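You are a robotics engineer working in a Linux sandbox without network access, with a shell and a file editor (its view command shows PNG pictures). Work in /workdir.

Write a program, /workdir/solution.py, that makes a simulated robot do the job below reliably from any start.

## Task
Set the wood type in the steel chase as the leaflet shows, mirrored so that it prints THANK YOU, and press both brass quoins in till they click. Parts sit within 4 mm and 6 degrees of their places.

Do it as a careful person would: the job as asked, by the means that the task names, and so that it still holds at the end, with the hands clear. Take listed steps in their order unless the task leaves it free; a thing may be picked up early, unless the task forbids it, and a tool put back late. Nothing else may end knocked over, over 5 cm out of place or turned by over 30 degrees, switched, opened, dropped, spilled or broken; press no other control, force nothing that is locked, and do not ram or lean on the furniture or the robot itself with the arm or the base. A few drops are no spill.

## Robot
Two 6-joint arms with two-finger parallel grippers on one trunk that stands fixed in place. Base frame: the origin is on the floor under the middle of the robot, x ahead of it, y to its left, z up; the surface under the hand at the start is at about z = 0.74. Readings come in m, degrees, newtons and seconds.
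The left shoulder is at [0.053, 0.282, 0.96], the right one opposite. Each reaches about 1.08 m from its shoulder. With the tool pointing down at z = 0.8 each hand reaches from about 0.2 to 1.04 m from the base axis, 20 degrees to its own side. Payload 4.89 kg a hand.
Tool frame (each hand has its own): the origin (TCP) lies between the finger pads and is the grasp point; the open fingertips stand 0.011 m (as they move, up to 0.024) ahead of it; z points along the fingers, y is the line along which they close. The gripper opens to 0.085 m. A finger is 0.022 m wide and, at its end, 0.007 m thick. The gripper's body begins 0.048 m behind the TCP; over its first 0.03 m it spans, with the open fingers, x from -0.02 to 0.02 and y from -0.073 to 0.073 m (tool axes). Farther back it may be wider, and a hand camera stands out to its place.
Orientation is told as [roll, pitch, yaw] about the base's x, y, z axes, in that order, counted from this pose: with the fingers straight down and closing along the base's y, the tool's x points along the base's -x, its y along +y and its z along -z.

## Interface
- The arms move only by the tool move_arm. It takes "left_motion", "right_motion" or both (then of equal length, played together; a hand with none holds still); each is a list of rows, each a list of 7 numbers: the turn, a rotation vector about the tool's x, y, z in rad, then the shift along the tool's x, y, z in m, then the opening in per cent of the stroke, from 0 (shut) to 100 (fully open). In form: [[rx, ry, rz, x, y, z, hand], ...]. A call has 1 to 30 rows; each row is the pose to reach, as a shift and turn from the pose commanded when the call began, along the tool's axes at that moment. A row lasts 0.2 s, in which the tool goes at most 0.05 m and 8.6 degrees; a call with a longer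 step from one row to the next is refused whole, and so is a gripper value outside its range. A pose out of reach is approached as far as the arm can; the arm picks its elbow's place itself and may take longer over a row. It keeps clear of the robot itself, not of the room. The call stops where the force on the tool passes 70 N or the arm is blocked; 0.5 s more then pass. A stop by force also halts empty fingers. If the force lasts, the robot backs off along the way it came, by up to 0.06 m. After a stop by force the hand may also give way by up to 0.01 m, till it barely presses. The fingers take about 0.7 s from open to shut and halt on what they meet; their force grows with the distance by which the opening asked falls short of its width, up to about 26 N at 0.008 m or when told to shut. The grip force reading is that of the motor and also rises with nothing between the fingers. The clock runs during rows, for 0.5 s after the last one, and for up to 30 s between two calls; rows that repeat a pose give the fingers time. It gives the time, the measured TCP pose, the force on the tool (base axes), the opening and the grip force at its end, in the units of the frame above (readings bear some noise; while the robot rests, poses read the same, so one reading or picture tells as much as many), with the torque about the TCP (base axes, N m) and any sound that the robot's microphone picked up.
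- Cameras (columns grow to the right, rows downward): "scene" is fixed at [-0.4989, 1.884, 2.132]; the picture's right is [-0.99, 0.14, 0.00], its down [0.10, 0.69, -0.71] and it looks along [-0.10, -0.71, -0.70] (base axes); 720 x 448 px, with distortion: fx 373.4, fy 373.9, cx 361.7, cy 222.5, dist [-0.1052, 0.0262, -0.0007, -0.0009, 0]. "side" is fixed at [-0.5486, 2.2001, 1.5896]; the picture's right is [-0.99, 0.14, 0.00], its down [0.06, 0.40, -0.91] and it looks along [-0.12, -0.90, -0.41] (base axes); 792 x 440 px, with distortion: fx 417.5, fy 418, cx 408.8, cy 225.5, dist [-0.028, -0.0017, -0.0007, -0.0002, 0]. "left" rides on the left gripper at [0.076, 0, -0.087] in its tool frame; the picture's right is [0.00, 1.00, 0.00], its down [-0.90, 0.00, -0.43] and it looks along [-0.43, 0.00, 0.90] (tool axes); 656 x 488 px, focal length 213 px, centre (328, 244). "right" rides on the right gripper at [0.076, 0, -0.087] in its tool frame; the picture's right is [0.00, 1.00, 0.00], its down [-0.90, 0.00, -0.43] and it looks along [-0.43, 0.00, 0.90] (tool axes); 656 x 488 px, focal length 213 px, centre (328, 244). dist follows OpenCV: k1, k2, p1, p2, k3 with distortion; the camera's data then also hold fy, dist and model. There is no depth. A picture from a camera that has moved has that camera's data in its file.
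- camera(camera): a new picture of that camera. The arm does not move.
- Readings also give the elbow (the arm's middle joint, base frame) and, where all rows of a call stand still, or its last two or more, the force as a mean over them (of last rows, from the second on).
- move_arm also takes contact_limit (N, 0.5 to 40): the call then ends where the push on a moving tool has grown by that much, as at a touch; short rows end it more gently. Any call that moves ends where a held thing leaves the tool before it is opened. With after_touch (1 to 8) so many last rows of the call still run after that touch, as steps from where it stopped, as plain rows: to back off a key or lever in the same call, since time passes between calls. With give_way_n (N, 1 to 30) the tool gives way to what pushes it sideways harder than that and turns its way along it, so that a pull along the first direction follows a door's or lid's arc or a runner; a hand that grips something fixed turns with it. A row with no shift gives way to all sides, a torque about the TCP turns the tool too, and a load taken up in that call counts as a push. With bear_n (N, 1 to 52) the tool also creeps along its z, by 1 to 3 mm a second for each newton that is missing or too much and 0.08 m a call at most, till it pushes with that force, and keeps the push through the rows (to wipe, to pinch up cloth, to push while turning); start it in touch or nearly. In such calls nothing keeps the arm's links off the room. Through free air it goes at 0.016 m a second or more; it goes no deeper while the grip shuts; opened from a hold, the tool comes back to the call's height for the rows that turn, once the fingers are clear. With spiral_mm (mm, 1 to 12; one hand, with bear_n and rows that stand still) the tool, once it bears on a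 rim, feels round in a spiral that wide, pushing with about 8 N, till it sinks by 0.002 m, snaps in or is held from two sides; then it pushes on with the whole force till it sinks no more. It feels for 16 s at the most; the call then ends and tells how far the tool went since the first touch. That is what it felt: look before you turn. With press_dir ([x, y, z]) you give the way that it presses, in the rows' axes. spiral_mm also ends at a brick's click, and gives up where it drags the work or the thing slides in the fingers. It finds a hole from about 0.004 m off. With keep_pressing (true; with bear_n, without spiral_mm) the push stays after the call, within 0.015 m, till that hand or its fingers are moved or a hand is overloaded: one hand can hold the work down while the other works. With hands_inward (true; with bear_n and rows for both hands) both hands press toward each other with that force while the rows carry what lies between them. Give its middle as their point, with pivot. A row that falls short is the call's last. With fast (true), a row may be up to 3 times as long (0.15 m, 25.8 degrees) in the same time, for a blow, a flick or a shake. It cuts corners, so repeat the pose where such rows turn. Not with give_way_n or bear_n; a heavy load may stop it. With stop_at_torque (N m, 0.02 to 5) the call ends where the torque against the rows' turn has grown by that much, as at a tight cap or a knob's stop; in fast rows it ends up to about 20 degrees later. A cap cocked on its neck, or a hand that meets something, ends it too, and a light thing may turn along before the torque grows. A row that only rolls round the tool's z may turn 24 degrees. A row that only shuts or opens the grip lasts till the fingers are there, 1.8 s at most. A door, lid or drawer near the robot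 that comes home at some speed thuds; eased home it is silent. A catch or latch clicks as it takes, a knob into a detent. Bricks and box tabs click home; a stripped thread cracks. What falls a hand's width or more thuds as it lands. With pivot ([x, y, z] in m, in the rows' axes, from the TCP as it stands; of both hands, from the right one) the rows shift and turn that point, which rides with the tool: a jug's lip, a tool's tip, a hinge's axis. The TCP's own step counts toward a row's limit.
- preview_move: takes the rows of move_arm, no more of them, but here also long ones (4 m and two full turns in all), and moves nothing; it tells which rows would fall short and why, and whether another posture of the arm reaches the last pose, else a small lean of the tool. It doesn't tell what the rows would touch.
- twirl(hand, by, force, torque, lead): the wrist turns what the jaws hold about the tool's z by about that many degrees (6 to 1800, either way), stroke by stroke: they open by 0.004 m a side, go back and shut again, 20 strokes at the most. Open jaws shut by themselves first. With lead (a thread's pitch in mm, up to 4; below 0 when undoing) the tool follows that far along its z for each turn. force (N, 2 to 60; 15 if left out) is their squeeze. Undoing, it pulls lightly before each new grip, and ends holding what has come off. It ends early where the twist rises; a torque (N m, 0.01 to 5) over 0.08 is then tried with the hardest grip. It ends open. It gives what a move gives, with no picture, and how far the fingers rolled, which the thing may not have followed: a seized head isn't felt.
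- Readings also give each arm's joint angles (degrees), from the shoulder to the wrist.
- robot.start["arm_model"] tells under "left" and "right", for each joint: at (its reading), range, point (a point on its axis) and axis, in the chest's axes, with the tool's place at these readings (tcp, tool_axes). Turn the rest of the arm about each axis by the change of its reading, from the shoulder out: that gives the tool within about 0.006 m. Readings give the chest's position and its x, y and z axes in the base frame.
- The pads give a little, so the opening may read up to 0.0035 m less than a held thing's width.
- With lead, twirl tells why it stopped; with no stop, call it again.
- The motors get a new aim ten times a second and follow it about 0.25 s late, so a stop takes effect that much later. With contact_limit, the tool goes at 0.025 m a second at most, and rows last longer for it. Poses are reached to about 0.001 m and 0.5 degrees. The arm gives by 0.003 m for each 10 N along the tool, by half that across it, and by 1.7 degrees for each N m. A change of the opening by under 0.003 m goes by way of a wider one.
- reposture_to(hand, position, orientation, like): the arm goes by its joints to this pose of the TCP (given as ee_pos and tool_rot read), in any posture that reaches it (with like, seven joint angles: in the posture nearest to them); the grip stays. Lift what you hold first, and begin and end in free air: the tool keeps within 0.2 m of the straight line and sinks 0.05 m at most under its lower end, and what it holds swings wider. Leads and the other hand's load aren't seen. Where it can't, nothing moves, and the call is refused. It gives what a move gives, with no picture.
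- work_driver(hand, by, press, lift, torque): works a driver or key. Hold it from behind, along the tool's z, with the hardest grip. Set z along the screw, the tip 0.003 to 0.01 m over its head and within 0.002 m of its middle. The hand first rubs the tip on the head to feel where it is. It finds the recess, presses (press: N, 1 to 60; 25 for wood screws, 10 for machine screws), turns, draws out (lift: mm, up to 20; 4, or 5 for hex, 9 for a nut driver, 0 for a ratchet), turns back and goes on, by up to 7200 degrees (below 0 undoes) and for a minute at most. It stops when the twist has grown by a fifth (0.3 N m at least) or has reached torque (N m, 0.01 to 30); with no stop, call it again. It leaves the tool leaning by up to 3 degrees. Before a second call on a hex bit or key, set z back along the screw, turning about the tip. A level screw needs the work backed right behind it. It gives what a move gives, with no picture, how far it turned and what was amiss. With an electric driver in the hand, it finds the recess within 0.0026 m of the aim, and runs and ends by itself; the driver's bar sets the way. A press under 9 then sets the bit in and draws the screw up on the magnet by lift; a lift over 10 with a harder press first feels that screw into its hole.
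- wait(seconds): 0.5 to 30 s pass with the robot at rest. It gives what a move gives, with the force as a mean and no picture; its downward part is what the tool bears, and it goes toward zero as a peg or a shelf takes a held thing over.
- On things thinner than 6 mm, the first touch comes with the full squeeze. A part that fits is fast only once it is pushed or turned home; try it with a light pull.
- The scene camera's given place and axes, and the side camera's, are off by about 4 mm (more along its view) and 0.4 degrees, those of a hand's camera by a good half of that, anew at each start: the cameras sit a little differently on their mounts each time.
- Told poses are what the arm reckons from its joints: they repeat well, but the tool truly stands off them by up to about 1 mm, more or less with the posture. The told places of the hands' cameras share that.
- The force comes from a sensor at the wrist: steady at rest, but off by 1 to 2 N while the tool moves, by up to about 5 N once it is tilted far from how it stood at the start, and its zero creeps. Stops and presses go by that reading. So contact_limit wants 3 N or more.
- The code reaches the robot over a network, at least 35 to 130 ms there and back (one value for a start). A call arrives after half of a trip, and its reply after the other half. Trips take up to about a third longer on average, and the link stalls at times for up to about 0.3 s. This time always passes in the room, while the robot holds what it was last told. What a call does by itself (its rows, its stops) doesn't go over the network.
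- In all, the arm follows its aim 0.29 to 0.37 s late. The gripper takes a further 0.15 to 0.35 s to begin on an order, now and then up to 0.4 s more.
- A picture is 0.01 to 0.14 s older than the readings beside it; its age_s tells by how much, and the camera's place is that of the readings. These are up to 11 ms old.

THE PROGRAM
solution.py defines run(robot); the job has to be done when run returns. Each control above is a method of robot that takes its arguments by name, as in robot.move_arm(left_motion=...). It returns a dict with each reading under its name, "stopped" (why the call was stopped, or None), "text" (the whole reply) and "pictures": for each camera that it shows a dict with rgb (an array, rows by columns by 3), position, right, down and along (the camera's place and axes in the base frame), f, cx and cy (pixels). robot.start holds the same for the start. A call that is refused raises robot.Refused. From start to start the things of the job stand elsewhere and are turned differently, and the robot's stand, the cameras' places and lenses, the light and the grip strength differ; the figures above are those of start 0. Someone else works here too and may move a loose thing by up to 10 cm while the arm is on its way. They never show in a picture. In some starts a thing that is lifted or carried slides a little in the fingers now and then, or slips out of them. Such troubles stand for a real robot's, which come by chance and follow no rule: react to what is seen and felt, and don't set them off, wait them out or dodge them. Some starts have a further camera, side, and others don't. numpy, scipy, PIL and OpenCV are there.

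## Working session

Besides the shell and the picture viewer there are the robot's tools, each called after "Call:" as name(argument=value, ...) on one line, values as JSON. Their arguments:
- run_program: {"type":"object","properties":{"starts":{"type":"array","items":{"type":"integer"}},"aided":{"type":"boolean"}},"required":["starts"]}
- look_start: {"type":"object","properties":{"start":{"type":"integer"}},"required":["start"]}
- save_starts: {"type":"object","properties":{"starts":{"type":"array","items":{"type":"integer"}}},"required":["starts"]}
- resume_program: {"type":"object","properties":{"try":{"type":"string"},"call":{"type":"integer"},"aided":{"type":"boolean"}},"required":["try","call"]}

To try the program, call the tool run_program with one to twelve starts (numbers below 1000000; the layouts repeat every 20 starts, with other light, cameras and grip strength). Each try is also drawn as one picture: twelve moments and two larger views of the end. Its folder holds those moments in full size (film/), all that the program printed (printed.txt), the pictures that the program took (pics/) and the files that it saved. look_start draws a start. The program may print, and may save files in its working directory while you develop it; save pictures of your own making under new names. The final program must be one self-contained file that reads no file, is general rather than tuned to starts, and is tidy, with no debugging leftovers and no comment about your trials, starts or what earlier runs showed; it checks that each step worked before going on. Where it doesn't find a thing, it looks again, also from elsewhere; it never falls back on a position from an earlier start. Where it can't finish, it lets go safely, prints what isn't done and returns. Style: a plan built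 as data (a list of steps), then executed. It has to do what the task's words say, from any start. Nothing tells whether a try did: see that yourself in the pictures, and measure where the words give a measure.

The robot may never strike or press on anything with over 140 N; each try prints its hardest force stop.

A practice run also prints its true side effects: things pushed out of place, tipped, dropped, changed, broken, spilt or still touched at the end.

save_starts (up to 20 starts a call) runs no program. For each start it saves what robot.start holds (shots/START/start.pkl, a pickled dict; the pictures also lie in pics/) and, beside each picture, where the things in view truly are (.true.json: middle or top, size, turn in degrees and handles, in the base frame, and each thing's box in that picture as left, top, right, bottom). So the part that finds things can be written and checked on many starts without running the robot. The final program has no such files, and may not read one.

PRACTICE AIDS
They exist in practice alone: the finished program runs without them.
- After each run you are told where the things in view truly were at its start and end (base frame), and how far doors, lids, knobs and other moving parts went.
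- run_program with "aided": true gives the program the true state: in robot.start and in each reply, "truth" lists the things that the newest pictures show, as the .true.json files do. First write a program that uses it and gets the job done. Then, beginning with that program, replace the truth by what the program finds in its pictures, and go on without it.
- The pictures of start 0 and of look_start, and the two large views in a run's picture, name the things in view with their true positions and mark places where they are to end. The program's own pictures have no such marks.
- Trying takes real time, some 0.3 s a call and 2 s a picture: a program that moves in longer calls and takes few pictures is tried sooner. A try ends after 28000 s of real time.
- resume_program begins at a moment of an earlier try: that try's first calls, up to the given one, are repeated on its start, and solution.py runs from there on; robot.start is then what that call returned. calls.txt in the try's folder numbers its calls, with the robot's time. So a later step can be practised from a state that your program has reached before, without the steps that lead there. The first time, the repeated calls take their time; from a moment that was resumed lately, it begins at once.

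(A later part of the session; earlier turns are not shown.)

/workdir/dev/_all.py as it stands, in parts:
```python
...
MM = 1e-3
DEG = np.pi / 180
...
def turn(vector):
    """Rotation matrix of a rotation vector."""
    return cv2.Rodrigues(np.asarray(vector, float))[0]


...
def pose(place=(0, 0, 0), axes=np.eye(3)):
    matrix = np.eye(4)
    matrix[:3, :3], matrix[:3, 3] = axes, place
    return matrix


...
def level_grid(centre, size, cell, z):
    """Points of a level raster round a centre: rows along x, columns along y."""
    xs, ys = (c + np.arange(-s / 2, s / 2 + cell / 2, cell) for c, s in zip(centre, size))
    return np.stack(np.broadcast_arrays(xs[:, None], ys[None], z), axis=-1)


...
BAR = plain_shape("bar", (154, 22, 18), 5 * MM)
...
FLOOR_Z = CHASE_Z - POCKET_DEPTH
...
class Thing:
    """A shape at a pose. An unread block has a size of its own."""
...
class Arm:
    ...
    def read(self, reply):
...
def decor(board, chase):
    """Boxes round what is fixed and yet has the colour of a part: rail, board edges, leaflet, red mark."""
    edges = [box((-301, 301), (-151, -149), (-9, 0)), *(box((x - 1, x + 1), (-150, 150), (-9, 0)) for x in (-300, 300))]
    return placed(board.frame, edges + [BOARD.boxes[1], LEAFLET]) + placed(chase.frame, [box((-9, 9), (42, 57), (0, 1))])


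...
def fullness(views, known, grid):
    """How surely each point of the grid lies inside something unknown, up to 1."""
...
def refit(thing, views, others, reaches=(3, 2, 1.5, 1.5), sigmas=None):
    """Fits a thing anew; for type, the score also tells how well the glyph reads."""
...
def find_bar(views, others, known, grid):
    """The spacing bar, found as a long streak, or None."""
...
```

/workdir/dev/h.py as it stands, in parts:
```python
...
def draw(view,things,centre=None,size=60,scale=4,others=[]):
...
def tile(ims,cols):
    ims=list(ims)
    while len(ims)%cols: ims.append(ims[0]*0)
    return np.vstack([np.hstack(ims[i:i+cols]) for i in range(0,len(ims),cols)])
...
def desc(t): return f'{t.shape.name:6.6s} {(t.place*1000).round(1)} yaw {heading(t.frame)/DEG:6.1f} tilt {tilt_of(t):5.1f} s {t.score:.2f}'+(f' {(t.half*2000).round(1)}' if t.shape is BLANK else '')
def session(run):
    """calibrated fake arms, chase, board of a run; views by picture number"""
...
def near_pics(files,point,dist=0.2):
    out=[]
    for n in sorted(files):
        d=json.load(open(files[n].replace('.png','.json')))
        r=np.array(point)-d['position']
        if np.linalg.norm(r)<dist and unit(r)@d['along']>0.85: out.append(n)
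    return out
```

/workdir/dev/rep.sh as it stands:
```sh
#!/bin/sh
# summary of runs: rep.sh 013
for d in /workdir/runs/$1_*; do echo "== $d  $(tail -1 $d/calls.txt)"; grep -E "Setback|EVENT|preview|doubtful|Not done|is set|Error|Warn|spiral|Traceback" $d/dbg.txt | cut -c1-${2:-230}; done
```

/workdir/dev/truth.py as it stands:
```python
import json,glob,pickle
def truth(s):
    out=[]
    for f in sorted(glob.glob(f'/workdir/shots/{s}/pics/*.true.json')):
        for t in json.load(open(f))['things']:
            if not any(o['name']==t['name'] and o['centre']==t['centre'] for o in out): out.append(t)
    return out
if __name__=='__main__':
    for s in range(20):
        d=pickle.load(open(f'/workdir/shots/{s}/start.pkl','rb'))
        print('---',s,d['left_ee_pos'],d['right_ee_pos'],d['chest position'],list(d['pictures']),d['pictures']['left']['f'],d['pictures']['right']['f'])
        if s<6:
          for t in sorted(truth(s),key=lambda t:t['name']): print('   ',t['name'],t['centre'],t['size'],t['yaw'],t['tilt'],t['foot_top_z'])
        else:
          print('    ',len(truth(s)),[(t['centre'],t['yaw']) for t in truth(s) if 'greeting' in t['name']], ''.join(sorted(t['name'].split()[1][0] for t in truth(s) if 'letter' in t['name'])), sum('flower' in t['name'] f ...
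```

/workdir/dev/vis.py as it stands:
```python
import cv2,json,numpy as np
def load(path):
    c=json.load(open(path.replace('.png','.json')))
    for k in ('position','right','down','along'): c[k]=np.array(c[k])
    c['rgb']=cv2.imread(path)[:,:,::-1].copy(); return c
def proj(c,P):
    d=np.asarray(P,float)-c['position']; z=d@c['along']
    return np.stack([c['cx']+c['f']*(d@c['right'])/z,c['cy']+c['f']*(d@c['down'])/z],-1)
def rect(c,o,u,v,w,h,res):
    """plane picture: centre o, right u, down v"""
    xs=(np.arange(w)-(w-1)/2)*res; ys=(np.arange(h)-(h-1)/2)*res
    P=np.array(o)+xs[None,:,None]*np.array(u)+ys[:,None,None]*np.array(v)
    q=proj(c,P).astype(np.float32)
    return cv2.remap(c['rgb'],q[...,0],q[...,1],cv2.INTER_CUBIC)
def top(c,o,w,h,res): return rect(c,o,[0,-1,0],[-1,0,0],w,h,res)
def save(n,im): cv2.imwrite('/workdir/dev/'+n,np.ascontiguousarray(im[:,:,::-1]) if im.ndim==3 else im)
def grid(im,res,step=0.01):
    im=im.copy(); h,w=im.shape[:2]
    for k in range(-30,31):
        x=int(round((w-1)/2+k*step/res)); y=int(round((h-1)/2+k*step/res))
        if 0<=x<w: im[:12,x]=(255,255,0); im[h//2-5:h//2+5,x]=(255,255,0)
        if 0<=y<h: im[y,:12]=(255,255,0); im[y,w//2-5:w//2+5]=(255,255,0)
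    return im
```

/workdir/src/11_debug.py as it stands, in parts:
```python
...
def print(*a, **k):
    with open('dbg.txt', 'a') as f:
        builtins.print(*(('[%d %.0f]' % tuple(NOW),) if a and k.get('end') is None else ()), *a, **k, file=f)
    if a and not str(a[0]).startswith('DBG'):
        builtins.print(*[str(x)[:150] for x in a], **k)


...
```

```bash
cd /workdir; sh dev/rep.sh 017 170 | grep -v "heard: snap" | cut -c1-200; echo; sed -n 18,60p runs/017_start32/dbg.txt | cut -c1-260
```

```text
== /workdir/runs/017_start1  745 943.0 s move_arm
[131 157] DBG EVENT right [0.539 0.001 0.783] 0.022 t: 156.8 | the right tool went since the first touch: [-0.0002, 0.0007, -0.0069] | stopped in row 3 (right hand): it s
[131 157] DBG spiral t: 156.8 | the right tool went since the first touch: [-0.0002, 0.0007, -0.0069] | stopped in row 3 (right hand): it sank and bears again, or is held
[538 656] DBG preview [[0.572, 0.076, 0.817, 0.392], [0.044, -0.997, 0.062, -0.078], [0.819, -0.0, -0.574, 0.766], [0.0, 0.0, 0.0, 1.0]] right hand would fall short: row 
[745 943] THANK YOU is set and both quoins have clicked.
== /workdir/runs/017_start24  657 797.0 s move_arm
[131 161] DBG spiral t: 161.2 | the left tool went since the first touch: [0.0022, -0.002, -0.0003]
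[346 426] DBG EVENT right [ 0.513 -0.054  0.825] 0.0 t: 426.5 | stopped in row 11 (right hand): the held thing left the tool; the commanded pose is now the measured one
[346 426] Setback at 'set the flower': the part slipped out of the fingers
[657 797] THANK YOU is set and both quoins have clicked.
== /workdir/runs/017_start25  587 712.5 s move_arm
[124 141] DBG EVENT left [ 0.539 -0.001  0.816] 0.0 t: 140.6 | stopped in row 8 (left hand): the held thing left the tool; the commanded pose is now the measured one
[124 141] Setback at 'lay the spacing bar': the part slipped out of the fingers
[162 209] DBG spiral t: 209.2 | the right tool went since the first touch: [0.0015, 0.0023, -0.0006]
[587 712] THANK YOU is set and both quoins have clicked.
== /workdir/runs/017_start27  628 788.8 s move_arm
[517 636] DBG EVENT left [0.495 0.049 0.825] 0.0 t: 635.6 | stopped in row 8 (left hand): the held thing left the tool; the commanded pose is now the measured one
[517 636] Setback at 'put in the far quoin': the part slipped out of the fingers
[628 789] THANK YOU is set and both quoins have clicked.
== /workdir/runs/017_start30  645 696.9 s move_arm
[130 149] DBG spiral t: 149.2 | the left tool went since the first touch: [0.0026, -0.002, -0.0008]
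DBG form K [ 1.4 -0.4 -0. ] 0.23 0.26; [309 337] DBG doubtful ['K'] ['K']
[309 337] Setback at 'set the K': the K does not stand in its slot
[494 526] Setback at 'put in the far quoin': the quoin does not go into its slot
DBG form K [-4.7 -0.2  0.1] 0.17 0.19; [563 599] DBG doubtful ['K'] ['K']
[563 599] Setback at 'put in the far quoin': the K does not stand in its slot
[645 697] THANK YOU is set and both quoins have clicked.
== /workdir/runs/017_start31  602 704.9 s move_arm
[602 705] THANK YOU is set and both quoins have clicked.
== /workdir/runs/017_start32  172 209.8 s move_arm
[119 134] Setback at 'lay the spacing bar': the fingers met something at the bar
[154 184] Setback at 'lay the spacing bar': the fingers find no room at the bar
[158 194] Setback at 'lay the spacing bar': the fingers find no room at the bar
[161 197] Setback at 'lay the spacing bar': the fingers find no room at the bar
[164 200] Setback at 'lay the spacing bar': the fingers find no room at the bar
[167 203] Setback at 'lay the spacing bar': the fingers find no room at the bar
[172 210] Not done: lay the spacing bar; set the T; set the H; set the A; set the N; set the K; set the flower; set the Y; set the O; set the U; set the flower; proofread
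== /workdir/runs/017_start33  700 820.1 s move_arm
DBG form K [2.2 0.1 0. ] 0.32 0.31; [374 440] DBG doubtful ['K'] ['K']
[374 440] Setback at 'set the K': the K does not stand in its slot
[414 486] DBG EVENT left [0.601 0.164 0.825] 0.0 t: 485.5 | stopped in row 14 (left hand): the held thing left the tool; the commanded pose is now the measured one
[414 486] Setback at 'set the Y': the part slipped out of the fingers
DBG form K [-1.2 -0.2 -0. ] 0.44 0.82; [598 683] DBG doubtful ['K'] []
[700 820] THANK YOU is set and both quoins have clicked.
== /workdir/runs/017_start34  547 639.1 s move_arm
DBG form K [-2.7 -0.6  0. ] 0.78 0.78; [280 317] DBG doubtful ['K'] []
[547 639] THANK YOU is set and both quoins have clicked.
== /workdir/runs/017_start37  767 979.2 s move_arm
[117 131] Setback at 'lay the spacing bar': something is in the way at the bar
[149 173] DBG EVENT left [0.528 0.011 0.825] 0.0 t: 173.4 | stopped in row 19 (left hand): the held thing left the tool; the commanded pose is now the measured one
[149 173] Setback at 'lay the spacing bar': the part slipped out of the fingers
DBG form K [ 1.2  0.1 -0. ] 0.37 0.35; [380 459] DBG doubtful ['K'] ['K']
[380 459] Setback at 'set the K': the K does not stand in its slot
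[511 626] DBG preview [[0.56, -0.215, 0.8, 0.405], [-0.123, -0.977, -0.176, -0.053], [0.819, 0.0, -0.574, 0.766], [0.0, 0.0, 0.0, 1.0]] right hand would fall short: row 1
DBG form K [ 0.1 -0.1  0. ] 0.75 0.84; [628 780] DBG doubtful ['K'] []
[664 835] DBG EVENT right [ 0.42  -0.119  0.789] 0.0 t: 835.1 | stopped in row 17 (right hand): the held thing left the tool; the commanded pose is now the measured one
[664 835] Setback at 'put in the near quoin': the part slipped out of the fingers
[767 979] THANK YOU is set and both quoins have clicked.
== /workdir/runs/017_start38  624 738.9 s move_arm
[130 145] DBG EVENT right [ 0.539 -0.001  0.783] 0.022 t: 145.3 | the right tool went since the first touch: [-0.0002, -0.0001, -0.0059] | stopped in row 3 (right hand): 
[130 145] DBG spiral t: 145.3 | the right tool went since the first touch: [-0.0002, -0.0001, -0.0059] | stopped in row 3 (right hand): it sank and bears again, or is hel
[187 211] DBG EVENT right [ 0.577 -0.078  0.825] 0.0 t: 211.0 | stopped in row 15 (right hand): the held thing left the tool; the commanded pose is now the measured one
[187 211] Setback at 'set the H': the part slipped out of the fingers
[624 739] THANK YOU is set and both quoins have clicked.
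== /workdir/runs/017_start8  890 1020.3 s move_arm
[581 661] DBG preview [[0.573, -0.017, 0.819, 0.388], [-0.01, -1.0, -0.014, 0.053], [0.819, 0.0, -0.574, 0.766], [0.0, 0.0, 0.0, 1.0]] left hand would fall short: row 11 
[594 679] DBG EVENT left [0.395 0.057 0.851] 0.0 t: 678.9 | stopped in row 10 (left hand): the held thing left the tool; the commanded pose is now the measured one
[594 679] Setback at 'put in the far quoin': the part slipped out of the fingers
[645 740] DBG EVENT right [0.607 0.017 0.826] 0.0 t: 739.5 | stopped in row 1 (right hand): the held thing left the tool; the commanded pose is now the measured one
[645 740] Setback at 'put in the far quoin': the part slipped out of the fingers
[778 877] DBG preview [[0.573, 0.051, 0.818, 0.278], [0.029, -0.999, 0.042, 0.055], [0.819, -0.0, -0.574, 0.769], [0.0, 0.0, 0.0, 1.0]] left hand would fall short: row 11
[783 884] DBG preview [[-0.818, -0.051, 0.573, 0.281], [-0.042, 0.999, 0.029, 0.055], [-0.574, 0.0, -0.819, 0.77], [0.0, 0.0, 0.0, 1.0]] left hand would fall short: row 8
[863 986] DBG EVENT left [0.515 0.069 0.808] 0.03 t: 985.9 | heard: pop
[890 1020] THANK YOU is set and both quoins have clicked.

[111 111] DBG found quoin  [ 703.5 -119.3  759.4] yaw -145.0 up [-0. -0.  1.] s 0.75 False
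[111 111] DBG STEP lay the spacing bar
[111 111] DBG plan bar    [697.7   4.6 758. ] yaw   92.9 up [ 0. -0.  1.] s 0.83 True left [[-1.0, 0.0, -0.0, 0.0], [0.0, 1.0, -0.0, 0.0], [0.0, 0.0, -1.0, 0.02], [0.0, 0.0, 0.0, 1.0]] 0.03399999110043956 None
[117 131] DBG pick bar    [697.5   5.1 758. ] yaw   92.9 up [-0. -0.  1.] s 0.53 True [-0.3  0.5  0. ]
[119 134] Setback at 'lay the spacing bar': the fingers met something at the bar
[123 139] DBG chase chase  [539.6   0.  764. ] yaw  -89.8 up [-0.  0.  1.] s 0.77 False
[123 139] DBG STEP lay the spacing bar
[141 162] DBG found unread [732.  -48.8 750.9] yaw    1.2 up [-0.25  0.08  0.97] s 0.39 False
[141 162] DBG found unread [730.2 -19.  764.5] yaw   91.4 up [0.   0.55 0.83] s 0.45 False
[141 162] DBG found unread [731.7 -74.8 758.2] yaw    4.0 up [0. 0. 1.] s 0.70 False
[141 162] DBG found quoin  [ 703.8 -118.6  759.4] yaw -145.5 up [0. 0. 1.] s 0.78 False
[154 184] DBG found T      [720.9  54.  755.8] yaw  -86.7 up [-1.  0. -0.] s 0.64 False
[154 184] DBG found unread [723.8  33.8 754.9] yaw    3.2 up [-0. -0.  1.] s 0.43 False
[154 184] DBG found unread [725.3   8.4 756.3] yaw    8.1 up [-0.06 -0.43  0.9 ] s 0.38 False
[154 184] Setback at 'lay the spacing bar': the fingers find no room at the bar
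[158 194] DBG chase chase  [540.1   0.2 764. ] yaw  -90.2 up [0. 0. 1.] s 0.78 False
[158 194] DBG STEP lay the spacing bar
[158 194] Setback at 'lay the spacing bar': the fingers find no room at the bar
[161 197] DBG chase chase  [540.1   0.2 764. ] yaw  -90.1 up [0. 0. 1.] s 0.80 False
[161 197] DBG STEP lay the spacing bar
[161 197] Setback at 'lay the spacing bar': the fingers find no room at the bar
[164 200] DBG chase chase  [540.   -0.  763.9] yaw  -90.2 up [0. 0. 1.] s 0.79 False
[164 200] DBG STEP lay the spacing bar
[164 200] Setback at 'lay the spacing bar': the fingers find no room at the bar
[167 203] DBG chase chase  [540.    0.2 764. ] yaw  -90.1 up [ 0. -0.  1.] s 0.76 False
[167 203] DBG STEP lay the spacing bar
[167 203] Setback at 'lay the spacing bar': the fingers find no room at the bar
[170 206] DBG chase chase  [539.8   0.1 764. ] yaw  -90.0 up [ 0. -0.  1.] s 0.81 False
[172 210] Not done: lay the spacing bar; set the T; set the H; set the A; set the N; set the K; set the flower; set the Y; set the O; set the U; set the flower; proofread the type; put in the far quoin; press the far quoin; put in the near quoin; press the nea
```

```bash
cd /workdir; for s in 37 33 30; do echo == $s; awk '/STEP set the K/{f=1} /STEP set the flower/{if(f)exit} f' runs/017_start$s/dbg.txt | cut -c1-330; done; awk '/STEP proofread/{f=1} /STEP put in the near/{if(f)exit} f' runs/017_start30/dbg.txt | cut -c1-420
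```

```text
== 37
[343 416] DBG STEP set the K
[343 416] DBG plan K      [357.9 135.6 750.1] yaw  170.5 up [-0. -0.  1.] s 0.86 True left [[-1.0, 0.0, -0.0, -0.002], [0.0, 1.0, -0.0, 0.0], [0.0, 0.0, -1.0, 0.027], [0.0, 0.0, 0.0, 1.0]] 0.04200001522662444 None
[349 422] DBG pick K      [357.5 136.1 750. ] yaw  170.0 up [0. 0. 1.] s 0.74 True [-0.3  0.5 -0. ]
[354 428] DBG closed 0.0299 0.030000015226624446 [ 0.4  0.6 -0.1] [-0.8  0.4 -0.6]
[357 432] DBG held 0.0299 0.61 [-0.14 -0.27 -0.05] [ 0.    0.01 -0.02]
[357 432] DBG held 0.0299 0.69 [ 0.69 -0.31  2.03] [ -0.   -13.2   -0.01]
[357 432] DBG chase chase  [538.7   0.  765.2] yaw  -89.8 up [-0.  0.  1.] s 0.87 False
[361 438] DBG lowered [-42.8  25.8   5.8] -4.2 -4.4 None [-0.3  0.6 -0.1]
[362 439] DBG slid [-40.8  25.5   5.9] -0.0407 [ 0.1  1.3 -0.1]
[368 444] DBG chase chase  [538.2   0.1 765.3] yaw  -89.9 up [-0.  0.  1.] s 0.82 False
DBG form T [-0.1 -0.4 -0. ] 0.92 0.92; DBG form H [ 0.3 -0.3 -0. ] 0.8 0.86; DBG form A [ 0.1 -0.8 -0. ] 0.82 0.86; DBG form N [-0.1 -0.5  0.1] 0.85 0.86; DBG form K [0.5 0.4 0. ] 0.4 0.34; 
[380 459] DBG chase chase  [538.4   0.2 765.5] yaw  -89.8 up [0. 0. 1.] s 0.82 False
DBG form K [ 1.2  0.1 -0. ] 0.37 0.35; [380 459] DBG doubtful ['K'] ['K']
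[380 459] DBG found K      [565.1  44.3 764.1] yaw  -89.5 up [ 0. -0.  1.] s 0.85 False
[380 459] Setback at 'set the K': the K does not stand in its slot
[383 466] DBG chase chase  [538.6   0.2 765.5] yaw  -89.6 up [0. 0. 1.] s 0.77 False
[383 466] DBG STEP set the K
== 33
[336 394] DBG STEP set the K
[336 394] DBG plan K      [575.2 232.7 759.1] yaw  100.0 up [-0. -0.  1.] s 0.85 True left [[-1.0, 0.0, -0.0, -0.002], [0.0, 1.0, -0.0, 0.0], [0.0, 0.0, -1.0, 0.027], [0.0, 0.0, 0.0, 1.0]] 0.04200001848095981 None
[343 403] DBG pick K      [575.1 232.5 759. ] yaw   99.8 up [ 0. -0.  1.] s 0.78 True [-0.1 -0.2 -0. ]
[346 407] DBG closed 0.03 0.030000018480959807 [-0.2  0.4 -0.4] [-0.7  0.   0.9]
[350 414] DBG held 0.03 0.38 [-0.81 -0.18 -0.02] [-0.    0.01  0.02]
[350 414] DBG held 0.03 0.6 [1.39 0.07 5.11] [ -0.01 -13.63   0.03]
[350 414] DBG chase chase  [538.9  50.5 764.6] yaw  -90.0 up [ 0. -0.  1.] s 0.84 False
[355 421] DBG lowered [-44.4  26.1   2.4] -7.6 -9.0 stopped in row 7 (left hand): the force on the tool changed by as much as was asked; the commanded pose now lies on the row's line, as far along as the tool got [-0.1 -0.2  1.8]
[356 422] DBG slid [-41.3  25.7   3.2] -0.0407 [0.2 2.1 1.8]
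[362 426] DBG chase chase  [539.1  50.3 764.6] yaw  -90.0 up [ 0. -0.  1.] s 0.85 False
DBG form T [-0.2 -0.3  0. ] 0.91 0.92; DBG form H [ 0.1 -0.5  0. ] 0.92 0.93; DBG form A [ 1.4 -0.2 -0. ] 0.82 0.88; DBG form N [ 0.6 -0.8 -0.1] 0.85 0.85; DBG form K [ 2.3  0.1 -0. ] 0.34 0.36; 
[374 440] DBG chase chase  [539.1  50.4 764.7] yaw  -90.0 up [0. 0. 1.] s 0.81 False
DBG form K [2.2 0.1 0. ] 0.32 0.31; [374 440] DBG doubtful ['K'] ['K']
[374 440] DBG found K      [565.8  94.6 764. ] yaw  -89.0 up [-0. -0.  1.] s 0.85 False
[374 440] Setback at 'set the K': the K does not stand in its slot
[377 446] DBG chase chase  [539.3  50.7 764.7] yaw  -89.9 up [0. 0. 1.] s 0.74 False
[377 446] DBG STEP set the K
== 30
[277 308] DBG STEP set the K
[277 308] DBG plan K      [579.8  60.4 759. ] yaw  -85.7 up [-0.  0.  1.] s 0.88 True left [[-1.0, 0.0, -0.0, -0.002], [0.0, 1.0, -0.0, 0.0], [0.0, 0.0, -1.0, 0.027], [0.0, 0.0, 0.0, 1.0]] 0.04200001669879036 None
[283 312] DBG pick K      [579.8  60.7 759. ] yaw  -85.8 up [ 0. -0.  1.] s 0.88 True [-0.   0.2  0.1]
[286 316] DBG closed 0.0301 0.030000016698790356 [-0.1 -0.3 -0.1] [-0.4 -1.1  1. ]
[289 317] DBG held 0.0301 0.6 [-0.55 -0.06 -0.03] [ 0.    0.02 -0.01]
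[289 317] DBG held 0.0301 0.66 [ 0.54  0.01 -1.69] [ 0.01 -1.59 -0.01]
[289 317] DBG chase chase  [ 541.5 -101.8  764.7] yaw  -90.3 up [0. 0. 1.] s 0.79 False
[293 322] DBG lowered [-41.5  25.6   6.4] -3.6 -4.4 None [ 1.7 -0.4  0.3]
[294 322] DBG slid [-40.9  25.6   6.3] -0.0407 [2.1 0.2 0.1]
[300 327] DBG chase chase  [ 541.7 -102.3  764.7] yaw  -90.2 up [0. 0. 1.] s 0.82 False
DBG form T [-0.3 -0.8  0. ] 0.88 0.89; DBG form H [-0.3 -0.5  0. ] 0.89 0.89; DBG form A [-0.6 -0.9 -0. ] 0.9 0.86; DBG form N [-0.4 -0.7  0. ] 0.89 0.91; DBG form K [ 1.6 -0.6  0. ] 0.2 0.25; 
[309 337] DBG chase chase  [ 541.5 -102.2  764.6] yaw  -90.2 up [0. 0. 1.] s 0.79 False
DBG form K [ 1.4 -0.4 -0. ] 0.23 0.26; [309 337] DBG doubtful ['K'] ['K']
[309 337] DBG found K      [568.1 -57.3 764. ] yaw  -92.0 up [-0.  0.  1.] s 0.87 True
[309 337] Setback at 'set the K': the K does not stand in its slot
[312 340] DBG chase chase  [ 541.7 -102.6  764.6] yaw  -90.1 up [0. 0. 1.] s 0.75 False
[312 340] DBG STEP set the K
[446 475] DBG STEP proofread the type
[455 483] DBG chase chase  [ 541.2 -102.9  764.1] yaw  -90.1 up [0. 0. 1.] s 0.78 False
DBG form T [-0.5 -0.1 -0. ] 0.88 0.89; DBG form H [-0.2 -0.1  0. ] 0.88 0.89; DBG form A [-0.2  0.2 -0.1] 0.85 0.86; DBG form N [-0.2  0.2 -0.1] 0.82 0.86; DBG form K [-4.2  0.1 -0. ] 0.91 0.91; DBG form flower [-0.8 -0.1  0. ] 0.9 0.91; DBG form Y [-0.9  0.3 -0. ] 0.88 0.9; DBG form O [-0.6  0.4 -0.1] 0.91 0.91; DBG form U [-0.6 -0.1 -0.1] 0.89 0.9; DBG form flower [-0.8  0.8 -0. ] 0.89 0.91; 
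[455 483] DBG STEP put in the far quoin
[469 501] DBG found quoin  [400.6  42.9 750.5] yaw  157.7 up [-0.  0.  1.] s 0.77 False
[469 501] DBG plan quoin  [400.6  42.9 750.5] yaw  157.7 up [-0.  0.  1.] s 0.77 True left [[-1.0, 0.0, -0.0, -0.005], [0.0, 1.0, -0.0, 0.0], [0.0, 0.0, -1.0, 0.028], [0.0, 0.0, 0.0, 1.0]] 0.041999988591309406 None
[475 507] DBG pick quoin  [400.3  42.8 750.5] yaw  -22.9 up [0. 0. 1.] s 0.85 True [-0.3 -0.1  0.1]
[479 512] DBG closed 0.0301 0.029999988591309406 [-0.3  0.1 -0.5] [-0.3 -0.4  0.6]
[482 515] DBG held 0.0301 0.41 [-1.02 -0.02 -0.01] [ 0.  0. -0.]
[482 515] DBG held 0.0301 0.71 [ 1.23  0.99 -3.42] [ 0.01 -5.33 -0.  ]
[482 515] DBG chase chase  [ 541.1 -102.3  764.1] yaw  -90.5 up [0. 0. 1.] s 0.75 False
[487 520] DBG lowered [-60.5  26.8  10.3] -0.2 -2.0 None [4.6 0.5 2.4]
[490 523] DBG lowered [-60.5  25.9  10.3] -0.2 -2.0 None [2.8 2.1 1.2]
[494 526] DBG lowered [-60.1  24.5   9.4] -1.1 -2.0 None [0.9 2.1 1.5]
[494 526] Setback at 'put in the far quoin': the quoin does not go into its slot
[517 552] DBG chase chase  [ 540.3 -102.8  764.2] yaw  -89.5 up [0. 0. 1.] s 0.78 False
[517 552] DBG STEP put in the far quoin
[529 565] DBG found quoin  [560.   47.4 759.4] yaw   89.5 up [0. 0. 1.] s 0.73 False
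[529 565] DBG plan quoin  [560.   47.4 759.4] yaw   89.5 up [0. 0. 1.] s 0.73 True left [[-1.0, 0.0, -0.0, -0.006], [0.0, 1.0, -0.0, 0.0], [0.0, 0.0, -1.0, 0.028], [0.0, 0.0, 0.0, 1.0]] 0.04199998341357046 None
[535 568] DBG pick quoin  [560.1  46.8 759.5] yaw   89.1 up [ 0. -0.  1.] s 0.75 True [ 0.1 -0.7  0.1]
[538 572] DBG closed 0.0301 0.02999998341357046 [-0.2  0.   0.1] [-0.4 -0.3  1.1]
[542 578] DBG held 0.0301 0.62 [-1.24  0.04 -0.  ] [ 0. -0. -0.]
[542 578] DBG held 0.0301 0.72 [-2.33  0.05  1.7 ] [-0.    5.84  0.  ]
[542 578] DBG chase chase  [ 539.8 -102.5  764.2] yaw  -89.4 up [0. 0. 1.] s 0.80 False
[548 585] DBG lowered [-60.8  26.1   3.9] -6.6 -6.5 None [-1.  -0.6  0. ]
[548 585] DBG slid [-60.8  26.1   3.9] -0.060700000000000004 [-1.  -0.6  0. ]
[554 589] DBG chase chase  [ 539.8 -102.8  764.3] yaw  -89.4 up [0. 0. 1.] s 0.79 False
DBG form T [0.2 0.1 0.1] 0.91 0.92; DBG form H [ 0.5 -0.1  0. ] 0.9 0.9; DBG form A [ 0.7 -0.2  0. ] 0.85 0.87; DBG form N [ 0.8 -0.   0.1] 0.81 0.83; DBG form K [-4.6 -0.2  0.1] 0.2 0.38; DBG form flower [-0.4 -0.3  0. ] 0.93 0.93; DBG form Y [-0.7 -0.4  0. ] 0.95 0.95; DBG form O [-0.7 -0.2  0. ] 0.89 0.88; DBG form U [-0.7 -0.2 -0. ] 0.91 0.92; DBG form flower [-0.8 -0.1 -0. ] 0.92 0.92; DBG form quoin [ 0.4 -0.1 
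[563 599] DBG chase chase  [ 539.8 -102.6  764.6] yaw  -89.4 up [0. 0. 1.] s 0.79 False
DBG form K [-4.7 -0.2  0.1] 0.17 0.19; [563 599] DBG doubtful ['K'] ['K']
[563 599] DBG found K      [565.8 -62.6 764. ] yaw  -90.0 up [-0. -0.  1.] s 0.86 True
[563 599] Setback at 'put in the far quoin': the K does not stand in its slot
[566 602] DBG chase chase  [ 540.  -102.9  764.6] yaw  -89.7 up [0. 0. 1.] s 0.82 False
[566 602] DBG STEP set the K
[566 602] DBG STEP set the flower
[566 602] DBG STEP set the Y
[566 602] DBG STEP set the O
[566 602] DBG STEP set the U
[566 602] DBG STEP set the flower
[566 602] DBG STEP proofread the type
[575 612] DBG chase chase  [ 540.  -102.4  764.7] yaw  -89.3 up [0. 0. 1.] s 0.79 False
DBG form T [-0.  -0.2 -0. ] 0.89 0.91; DBG form H [ 0.4 -0.3 -0.1] 0.88 0.88; DBG form A [ 1.1 -0.1 -0.1] 0.84 0.85; DBG form N [ 1.  -0.  -0.1] 0.79 0.83; DBG form flower [-0.5 -0.5 -0.1] 0.9 0.92; DBG form Y [-0.8 -0.4 -0.1] 0.87 0.88; DBG form O [-0.6 -0.4 -0.1] 0.86 0.89; DBG form U [-0.4 -0.4 -0.1] 0.85 0.84; DBG form flower [-0.7 -0.4 -0.1] 0.88 0.89; DBG form quoin [ 1.  -0.9  0.3] 0.72 0.91; DBG form K [ 0.8 
[575 612] DBG STEP put in the far quoin
[575 612] DBG STEP press the far quoin
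[581 621] DBG EVENT left [ 0.565 -0.04   0.799] 0.0 t: 620.9 | heard: snap | stopped in row 8 (left hand): the force on the tool changed by as much as was asked; the commanded pose now lies on the row's line, as far along as the tool got
[581 621] DBG touch 0.7751 t: 620.9 | heard: snap | stopped in row 8 (left hand): the force on the tool changed by as much as was asked; the commanded pose now lies on the row's line, as far along as the tool got
[582 623] DBG press 12 0.775 t: 623.1 [-2.3  2.3 12.2]
```

```bash
cd /workdir; cat > dev/t4.py <<'E'
exec(open('/workdir/dev/h.py').read())
c,b,ns,get,files=session('017_start32')
print([n for n in ns if n>105]); print(b.frame.round(4))
ids=[n for n in ns if 112<n<142]
save('tmp.png',tile([cv2.resize(get(n).rgb.astype(np.uint8)[:400],None,fx=.75,fy=.75) for n in ids],3))
E
python3 dev/t4.py; for s in 24 25 30 1 38; do echo == $s; awk '/STEP lay/{f=1} /STEP set the T/{if(f)exit} f' runs/017_start$s/dbg.txt | grep -v plan| cut -c1-250; done
```

```text
[106, 112, 115, 118, 122, 125, 128, 132, 135, 142, 150, 153, 156, 160, 163, 168, 171, 175, 178, 183, 186, 190, 193, 196]
[[-0.    1.   -0.    0.6 ]
 [-1.   -0.    0.    0.  ]
 [ 0.    0.    1.    0.75]
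 [ 0.    0.    0.    1.  ]]
== 24
[111 103] DBG STEP lay the spacing bar
[117 124] DBG pick bar    [697.   6. 758.] yaw   93.0 up [-0. -0.  1.] s 0.96 True [-0.3  0.5 -0. ]
[122 131] DBG closed 0.022 0.021999964163967028 [-0.2  0.3 -0.7] [ 0.1 -0.6 -0.1]
[127 139] DBG held 0.022 0.89 [ 0.57  0.16 -0.03] [-0.   -0.02  0.01]
[127 139] DBG held 0.022 0.89 [ 0.53  0.16 -0.32] [-0.    0.14  0.02]
[127 139] DBG chase chase  [539.3   0.5 764.3] yaw  -90.0 up [-0.  0.  1.] s 0.80 False
[129 141] DBG bar at [[1.0, 0.0016, -0.0004, 0.0005], [-0.0016, 1.0, -0.0035, 0.0006], [0.0004, 0.0035, 1.0, 0.0125], [0.0, 0.0, 0.0, 1.0]]
[130 143] DBG bar foot -0.0018471429868471279 t: 143.0 | stopped in row 6 (left hand): the force on the tool changed by as much as was asked; the commanded pose now lies on the row's line, as far along as the tool got
[131 161] DBG spiral t: 161.2 | the left tool went since the first touch: [0.0022, -0.002, -0.0003]
[137 167] DBG chase chase  [541.8  -1.  764.5] yaw  -89.7 up [-0.  0.  1.] s 0.85 False
DBG form bar [ 0.4  0.  -0. ] 0.94 0.95; 
== 25
[111 108] DBG STEP lay the spacing bar
[117 128] DBG pick bar    [697.    4.9 758. ] yaw   92.9 up [-0. -0.  1.] s 0.82 True [-0.4  0.3  0. ]
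[121 133] DBG closed 0.022 0.022000013974553482 [0.4 0.5 0.2] [-0.3  0.2  0.3]
[124 141] DBG EVENT left [ 0.539 -0.001  0.816] 0.0 t: 140.6 | stopped in row 8 (left hand): the held thing left the tool; the commanded pose is now the measured one
[124 141] Setback at 'lay the spacing bar': the part slipped out of the fingers
[143 167] DBG chase chase  [539.6  -0.4 764.2] yaw  -90.4 up [0. 0. 1.] s 0.81 False
[143 167] DBG STEP lay the spacing bar
[149 173] DBG pick bar    [559.1  -4.  768. ] yaw  106.1 up [-0.07 -0.09  0.99] s 0.82 True [-0.2 -0.4 -0.1]
[154 180] DBG closed 0.022 0.022000203162728875 [-0.3 -0.5  0.5] [-0.6 -0.3  0. ]
[159 188] DBG held 0.022 0.86 [-1.15  0.81 -0.04] [0.   0.04 0.04]
[159 188] DBG held 0.022 0.91 [-1.09  0.8  -0.8 ] [0.   0.75 0.04]
[159 188] DBG chase chase  [540.1  -0.2 764.2] yaw  -90.0 up [0. 0. 1.] s 0.85 False
[160 190] DBG bar at [[1.0, 0.0042, 0.0042, -0.0002], [-0.0042, 1.0, 0.0, -0.0001], [-0.0042, -0.0, 1.0, 0.0116], [0.0, 0.0, 0.0, 1.0]]
[161 192] DBG bar foot -0.005516124300155318 t: 191.5 | stopped in row 7 (right hand): the force on the tool changed by as much as was asked; the commanded pose now lies on the row's line, as far along as the tool got
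[162 209] DBG spiral t: 209.2 | the right tool went since the first touch: [0.0015, 0.0023, -0.0006]
[168 215] DBG chase chase  [540.8   2.2 764.2] yaw  -90.5 up [-0.  0.  1.] s 0.87 False
DBG form bar [ 0.1  0.4 -0. ] 0.95 0.95; 
== 30
[111 97] DBG STEP lay the spacing bar
[117 114] DBG pick bar    [686.7 -21.1 758. ] yaw   91.4 up [-0. -0.  1.] s 0.94 True [-0.3  0.5  0. ]
[122 120] DBG closed 0.022 0.021999989500694556 [ 0.4 -0.4  0.3] [ 0.2 -0.5  0.9]
[127 128] DBG held 0.022 0.88 [-0.89 -0.16 -0.05] [-0.   -0.02  0.11]
[127 128] DBG held 0.022 0.9 [-0.96 -0.17 -0.37] [-0.    0.19  0.14]
[127 128] DBG chase chase  [ 538.8 -100.3  764. ] yaw  -90.0 up [-0. -0.  1.] s 0.71 False
[128 130] DBG bar at [[1.0, 0.0004, -0.0057, 0.0003], [-0.0004, 1.0, -0.0018, 0.0001], [0.0057, 0.0018, 1.0, 0.0119], [0.0, 0.0, 0.0, 1.0]]
[129 131] DBG bar foot -0.003032756242377699 t: 131.3 | stopped in row 6 (left hand): the force on the tool changed by as much as was asked; the commanded pose now lies on the row's line, as far along as the tool got
[130 149] DBG spiral t: 149.2 | the left tool went since the first touch: [0.0026, -0.002, -0.0008]
[136 154] DBG chase chase  [ 541.7 -102.2  764.2] yaw  -90.2 up [-0.  0.  1.] s 0.84 False
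DBG form bar [ 0.2 -0.1  0. ] 0.96 0.96; 
== 1
[111 111] DBG STEP lay the spacing bar
[119 136] DBG pick bar    [702.7 -55.1 758. ] yaw   80.4 up [-0.  0.  1.] s 0.89 True [-0.2  0.3  0.1]
[122 141] DBG closed 0.022 0.022000025209127985 [ 0.2 -0.3  0.1] [ 1.2 -0.2 -0.1]
[127 149] DBG held 0.022 0.79 [-0.2  -0.23  0.05] [-0.    0.07  0.1 ]
[127 149] DBG held 0.022 0.82 [-1.4  -0.23  0.57] [-0.01  0.65  0.11]
[127 149] DBG chase chase  [538.9  -0.8 763.6] yaw  -90.0 up [-0.  0.  1.] s 0.89 False
[129 152] DBG bar at [[1.0, 0.0009, 0.0012, 0.0003], [-0.0009, 1.0, 0.0017, -0.0004], [-0.0012, -0.0017, 1.0, 0.0118], [0.0, 0.0, 0.0, 1.0]]
[130 153] DBG bar foot -0.0015658909336077245 t: 153.3 | stopped in row 6 (right hand): the force on the tool changed by as much as was asked; the commanded pose now lies on the row's line, as far along as the tool got
[131 157] DBG EVENT right [0.539 0.001 0.783] 0.022 t: 156.8 | the right tool went since the first touch: [-0.0002, 0.0007, -0.0069] | stopped in row 3 (right hand): it sank and bears again, or is held from two sides; the commanded pose is now the me
[131 157] DBG spiral t: 156.8 | the right tool went since the first touch: [-0.0002, 0.0007, -0.0069] | stopped in row 3 (right hand): it sank and bears again, or is held from two sides; the commanded pose is now the measured one
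[137 162] DBG chase chase  [539.   -0.7 763.5] yaw  -90.0 up [-0.  0.  1.] s 0.84 False
DBG form bar [-0.3  0.1 -0. ] 0.93 0.94; 
== 38
[111 104] DBG STEP lay the spacing bar
[119 128] DBG pick bar    [679.2 -36.  758. ] yaw   49.7 up [-0. -0.  1.] s 0.97 True [-0.5  0.2  0. ]
[122 132] DBG closed 0.022 0.02199990526709379 [0.4 0.4 0.3] [ 0.3 -0.2  1. ]
[127 140] DBG held 0.022 0.84 [ 0.93 -0.41  0.04] [-0.    0.04  0.17]
[127 140] DBG held 0.022 0.86 [ 0.94 -0.42  0.34] [-0.    0.27  0.2 ]
[127 140] DBG chase chase  [538.3   1.  764.1] yaw  -90.1 up [0. 0. 1.] s 0.86 False
[128 141] DBG bar at [[1.0, 0.0024, 0.0042, -0.0004], [-0.0024, 1.0, -0.0035, 0.0004], [-0.0043, 0.0035, 1.0, 0.0122], [0.0, 0.0, 0.0, 1.0]]
[129 142] DBG bar foot -0.0031609545709991443 t: 142.5 | stopped in row 6 (right hand): the force on the tool changed by as much as was asked; the commanded pose now lies on the row's line, as far along as the tool got
[130 145] DBG EVENT right [ 0.539 -0.001  0.783] 0.022 t: 145.3 | the right tool went since the first touch: [-0.0002, -0.0001, -0.0059] | stopped in row 3 (right hand): it sank and bears again, or is held from two sides; the commanded pose is now th
[130 145] DBG spiral t: 145.3 | the right tool went since the first touch: [-0.0002, -0.0001, -0.0059] | stopped in row 3 (right hand): it sank and bears again, or is held from two sides; the commanded pose is now the measured one
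[136 150] DBG chase chase  [538.4   0.9 764.2] yaw  -90.1 up [0. 0. 1.] s 0.87 False
DBG form bar [ 0.2  0.2 -0. ] 0.95 0.96; 
```

View /workdir/dev/tmp.png

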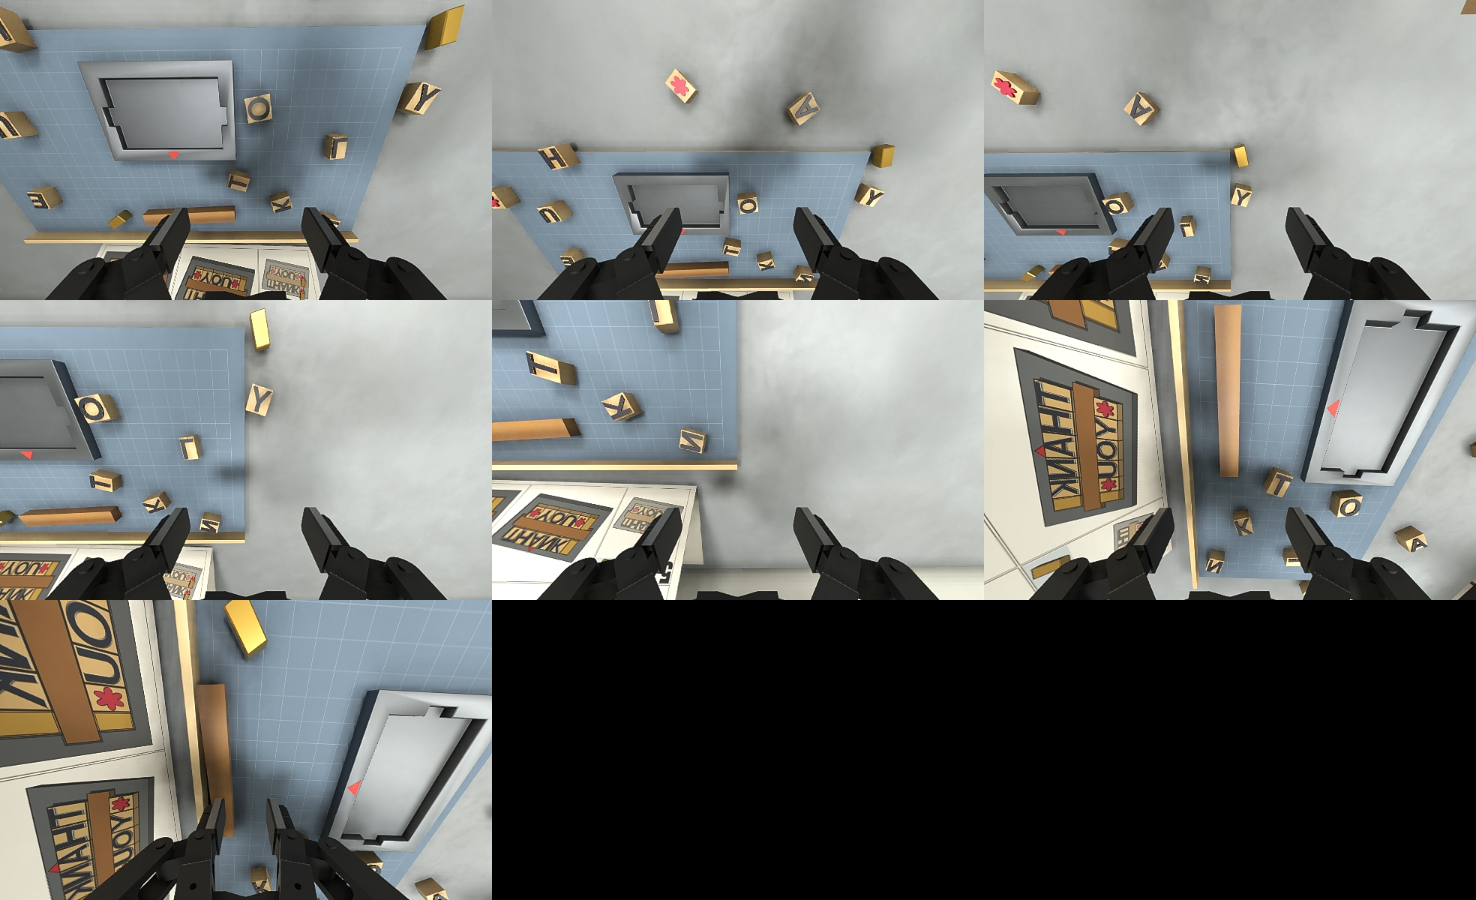

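```bash
cd /workdir; cat > dev/t4.py <<'E'
exec(open('/workdir/dev/h.py').read())
c,b,ns,get,files=session('017_start32')
for ids,ctr in (([150,153,156,160,163],(0.6975,0.005,.758)),([168,171,175,178],(0.7317,-0.0748,.758))):
    vs=[get(n) for n in ids]
    grid=level_grid(ctr[:2],(0.2,0.2),2*MM,FLOOR_Z+2*MM)
    bar=find_bar(vs,c.boxes+b.boxes,decor(b,c),grid); print(bar and desc(bar))
    tr=Thing(BAR,pose((.725,-.007,.758),turn(-86*DEG*Z)))
    print('true',desc(refit(tr,vs,c.boxes+b.boxes)))
    if ids[0]==150: full=fullness(vs,decor(b,c),grid); v0=vs
c,b,ns,get,files=session('017_start30')
P=np.array([.568,-.058,.77]); ids=[n for n in near_pics(files,P,0.2) if 300<n<380]; print(ids)
ims=[draw(get(n),[],P,90,3) for n in ids[:9]]+[cv2.resize(np.repeat((full[...,None]*120+128).astype(np.uint8),3,2),(270,270))]
save('tmp.png',tile(ims,5))
E
python3 dev/t4.py; sed -n 140,160p runs/017_start24/calls.txt
```

```text
bar    [725.9  -7.  757.8] yaw   93.5 tilt   0.0 s 0.79
true bar    [726.1  -7.  757.6] yaw  -86.3 tilt   1.0 s 0.79
bar    [727.3  -5.  761. ] yaw   93.9 tilt  10.5 s 0.53
true bar    [725.9  -7.  757.6] yaw  -86.4 tilt   0.2 s 0.81
[305, 312, 321, 329, 336, 339]
140 170.8 s preview_move
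141 173.2 s move_arm
142 173.2 s camera
143 173.3 s preview_move
144 175.1 s move_arm
145 175.2 s camera
146 176.3 s move_arm
147 177.2 s move_arm
148 178.2 s move_arm
149 179.7 s move_arm
150 181.6 s move_arm
151 181.7 s preview_move
152 185.4 s move_arm
153 185.5 s camera
154 186.6 s move_arm
155 187.6 s move_arm
156 188.9 s move_arm
157 189.8 s move_arm
158 191.5 s move_arm
159 192.5 s move_arm
160 194.2 s move_arm
```

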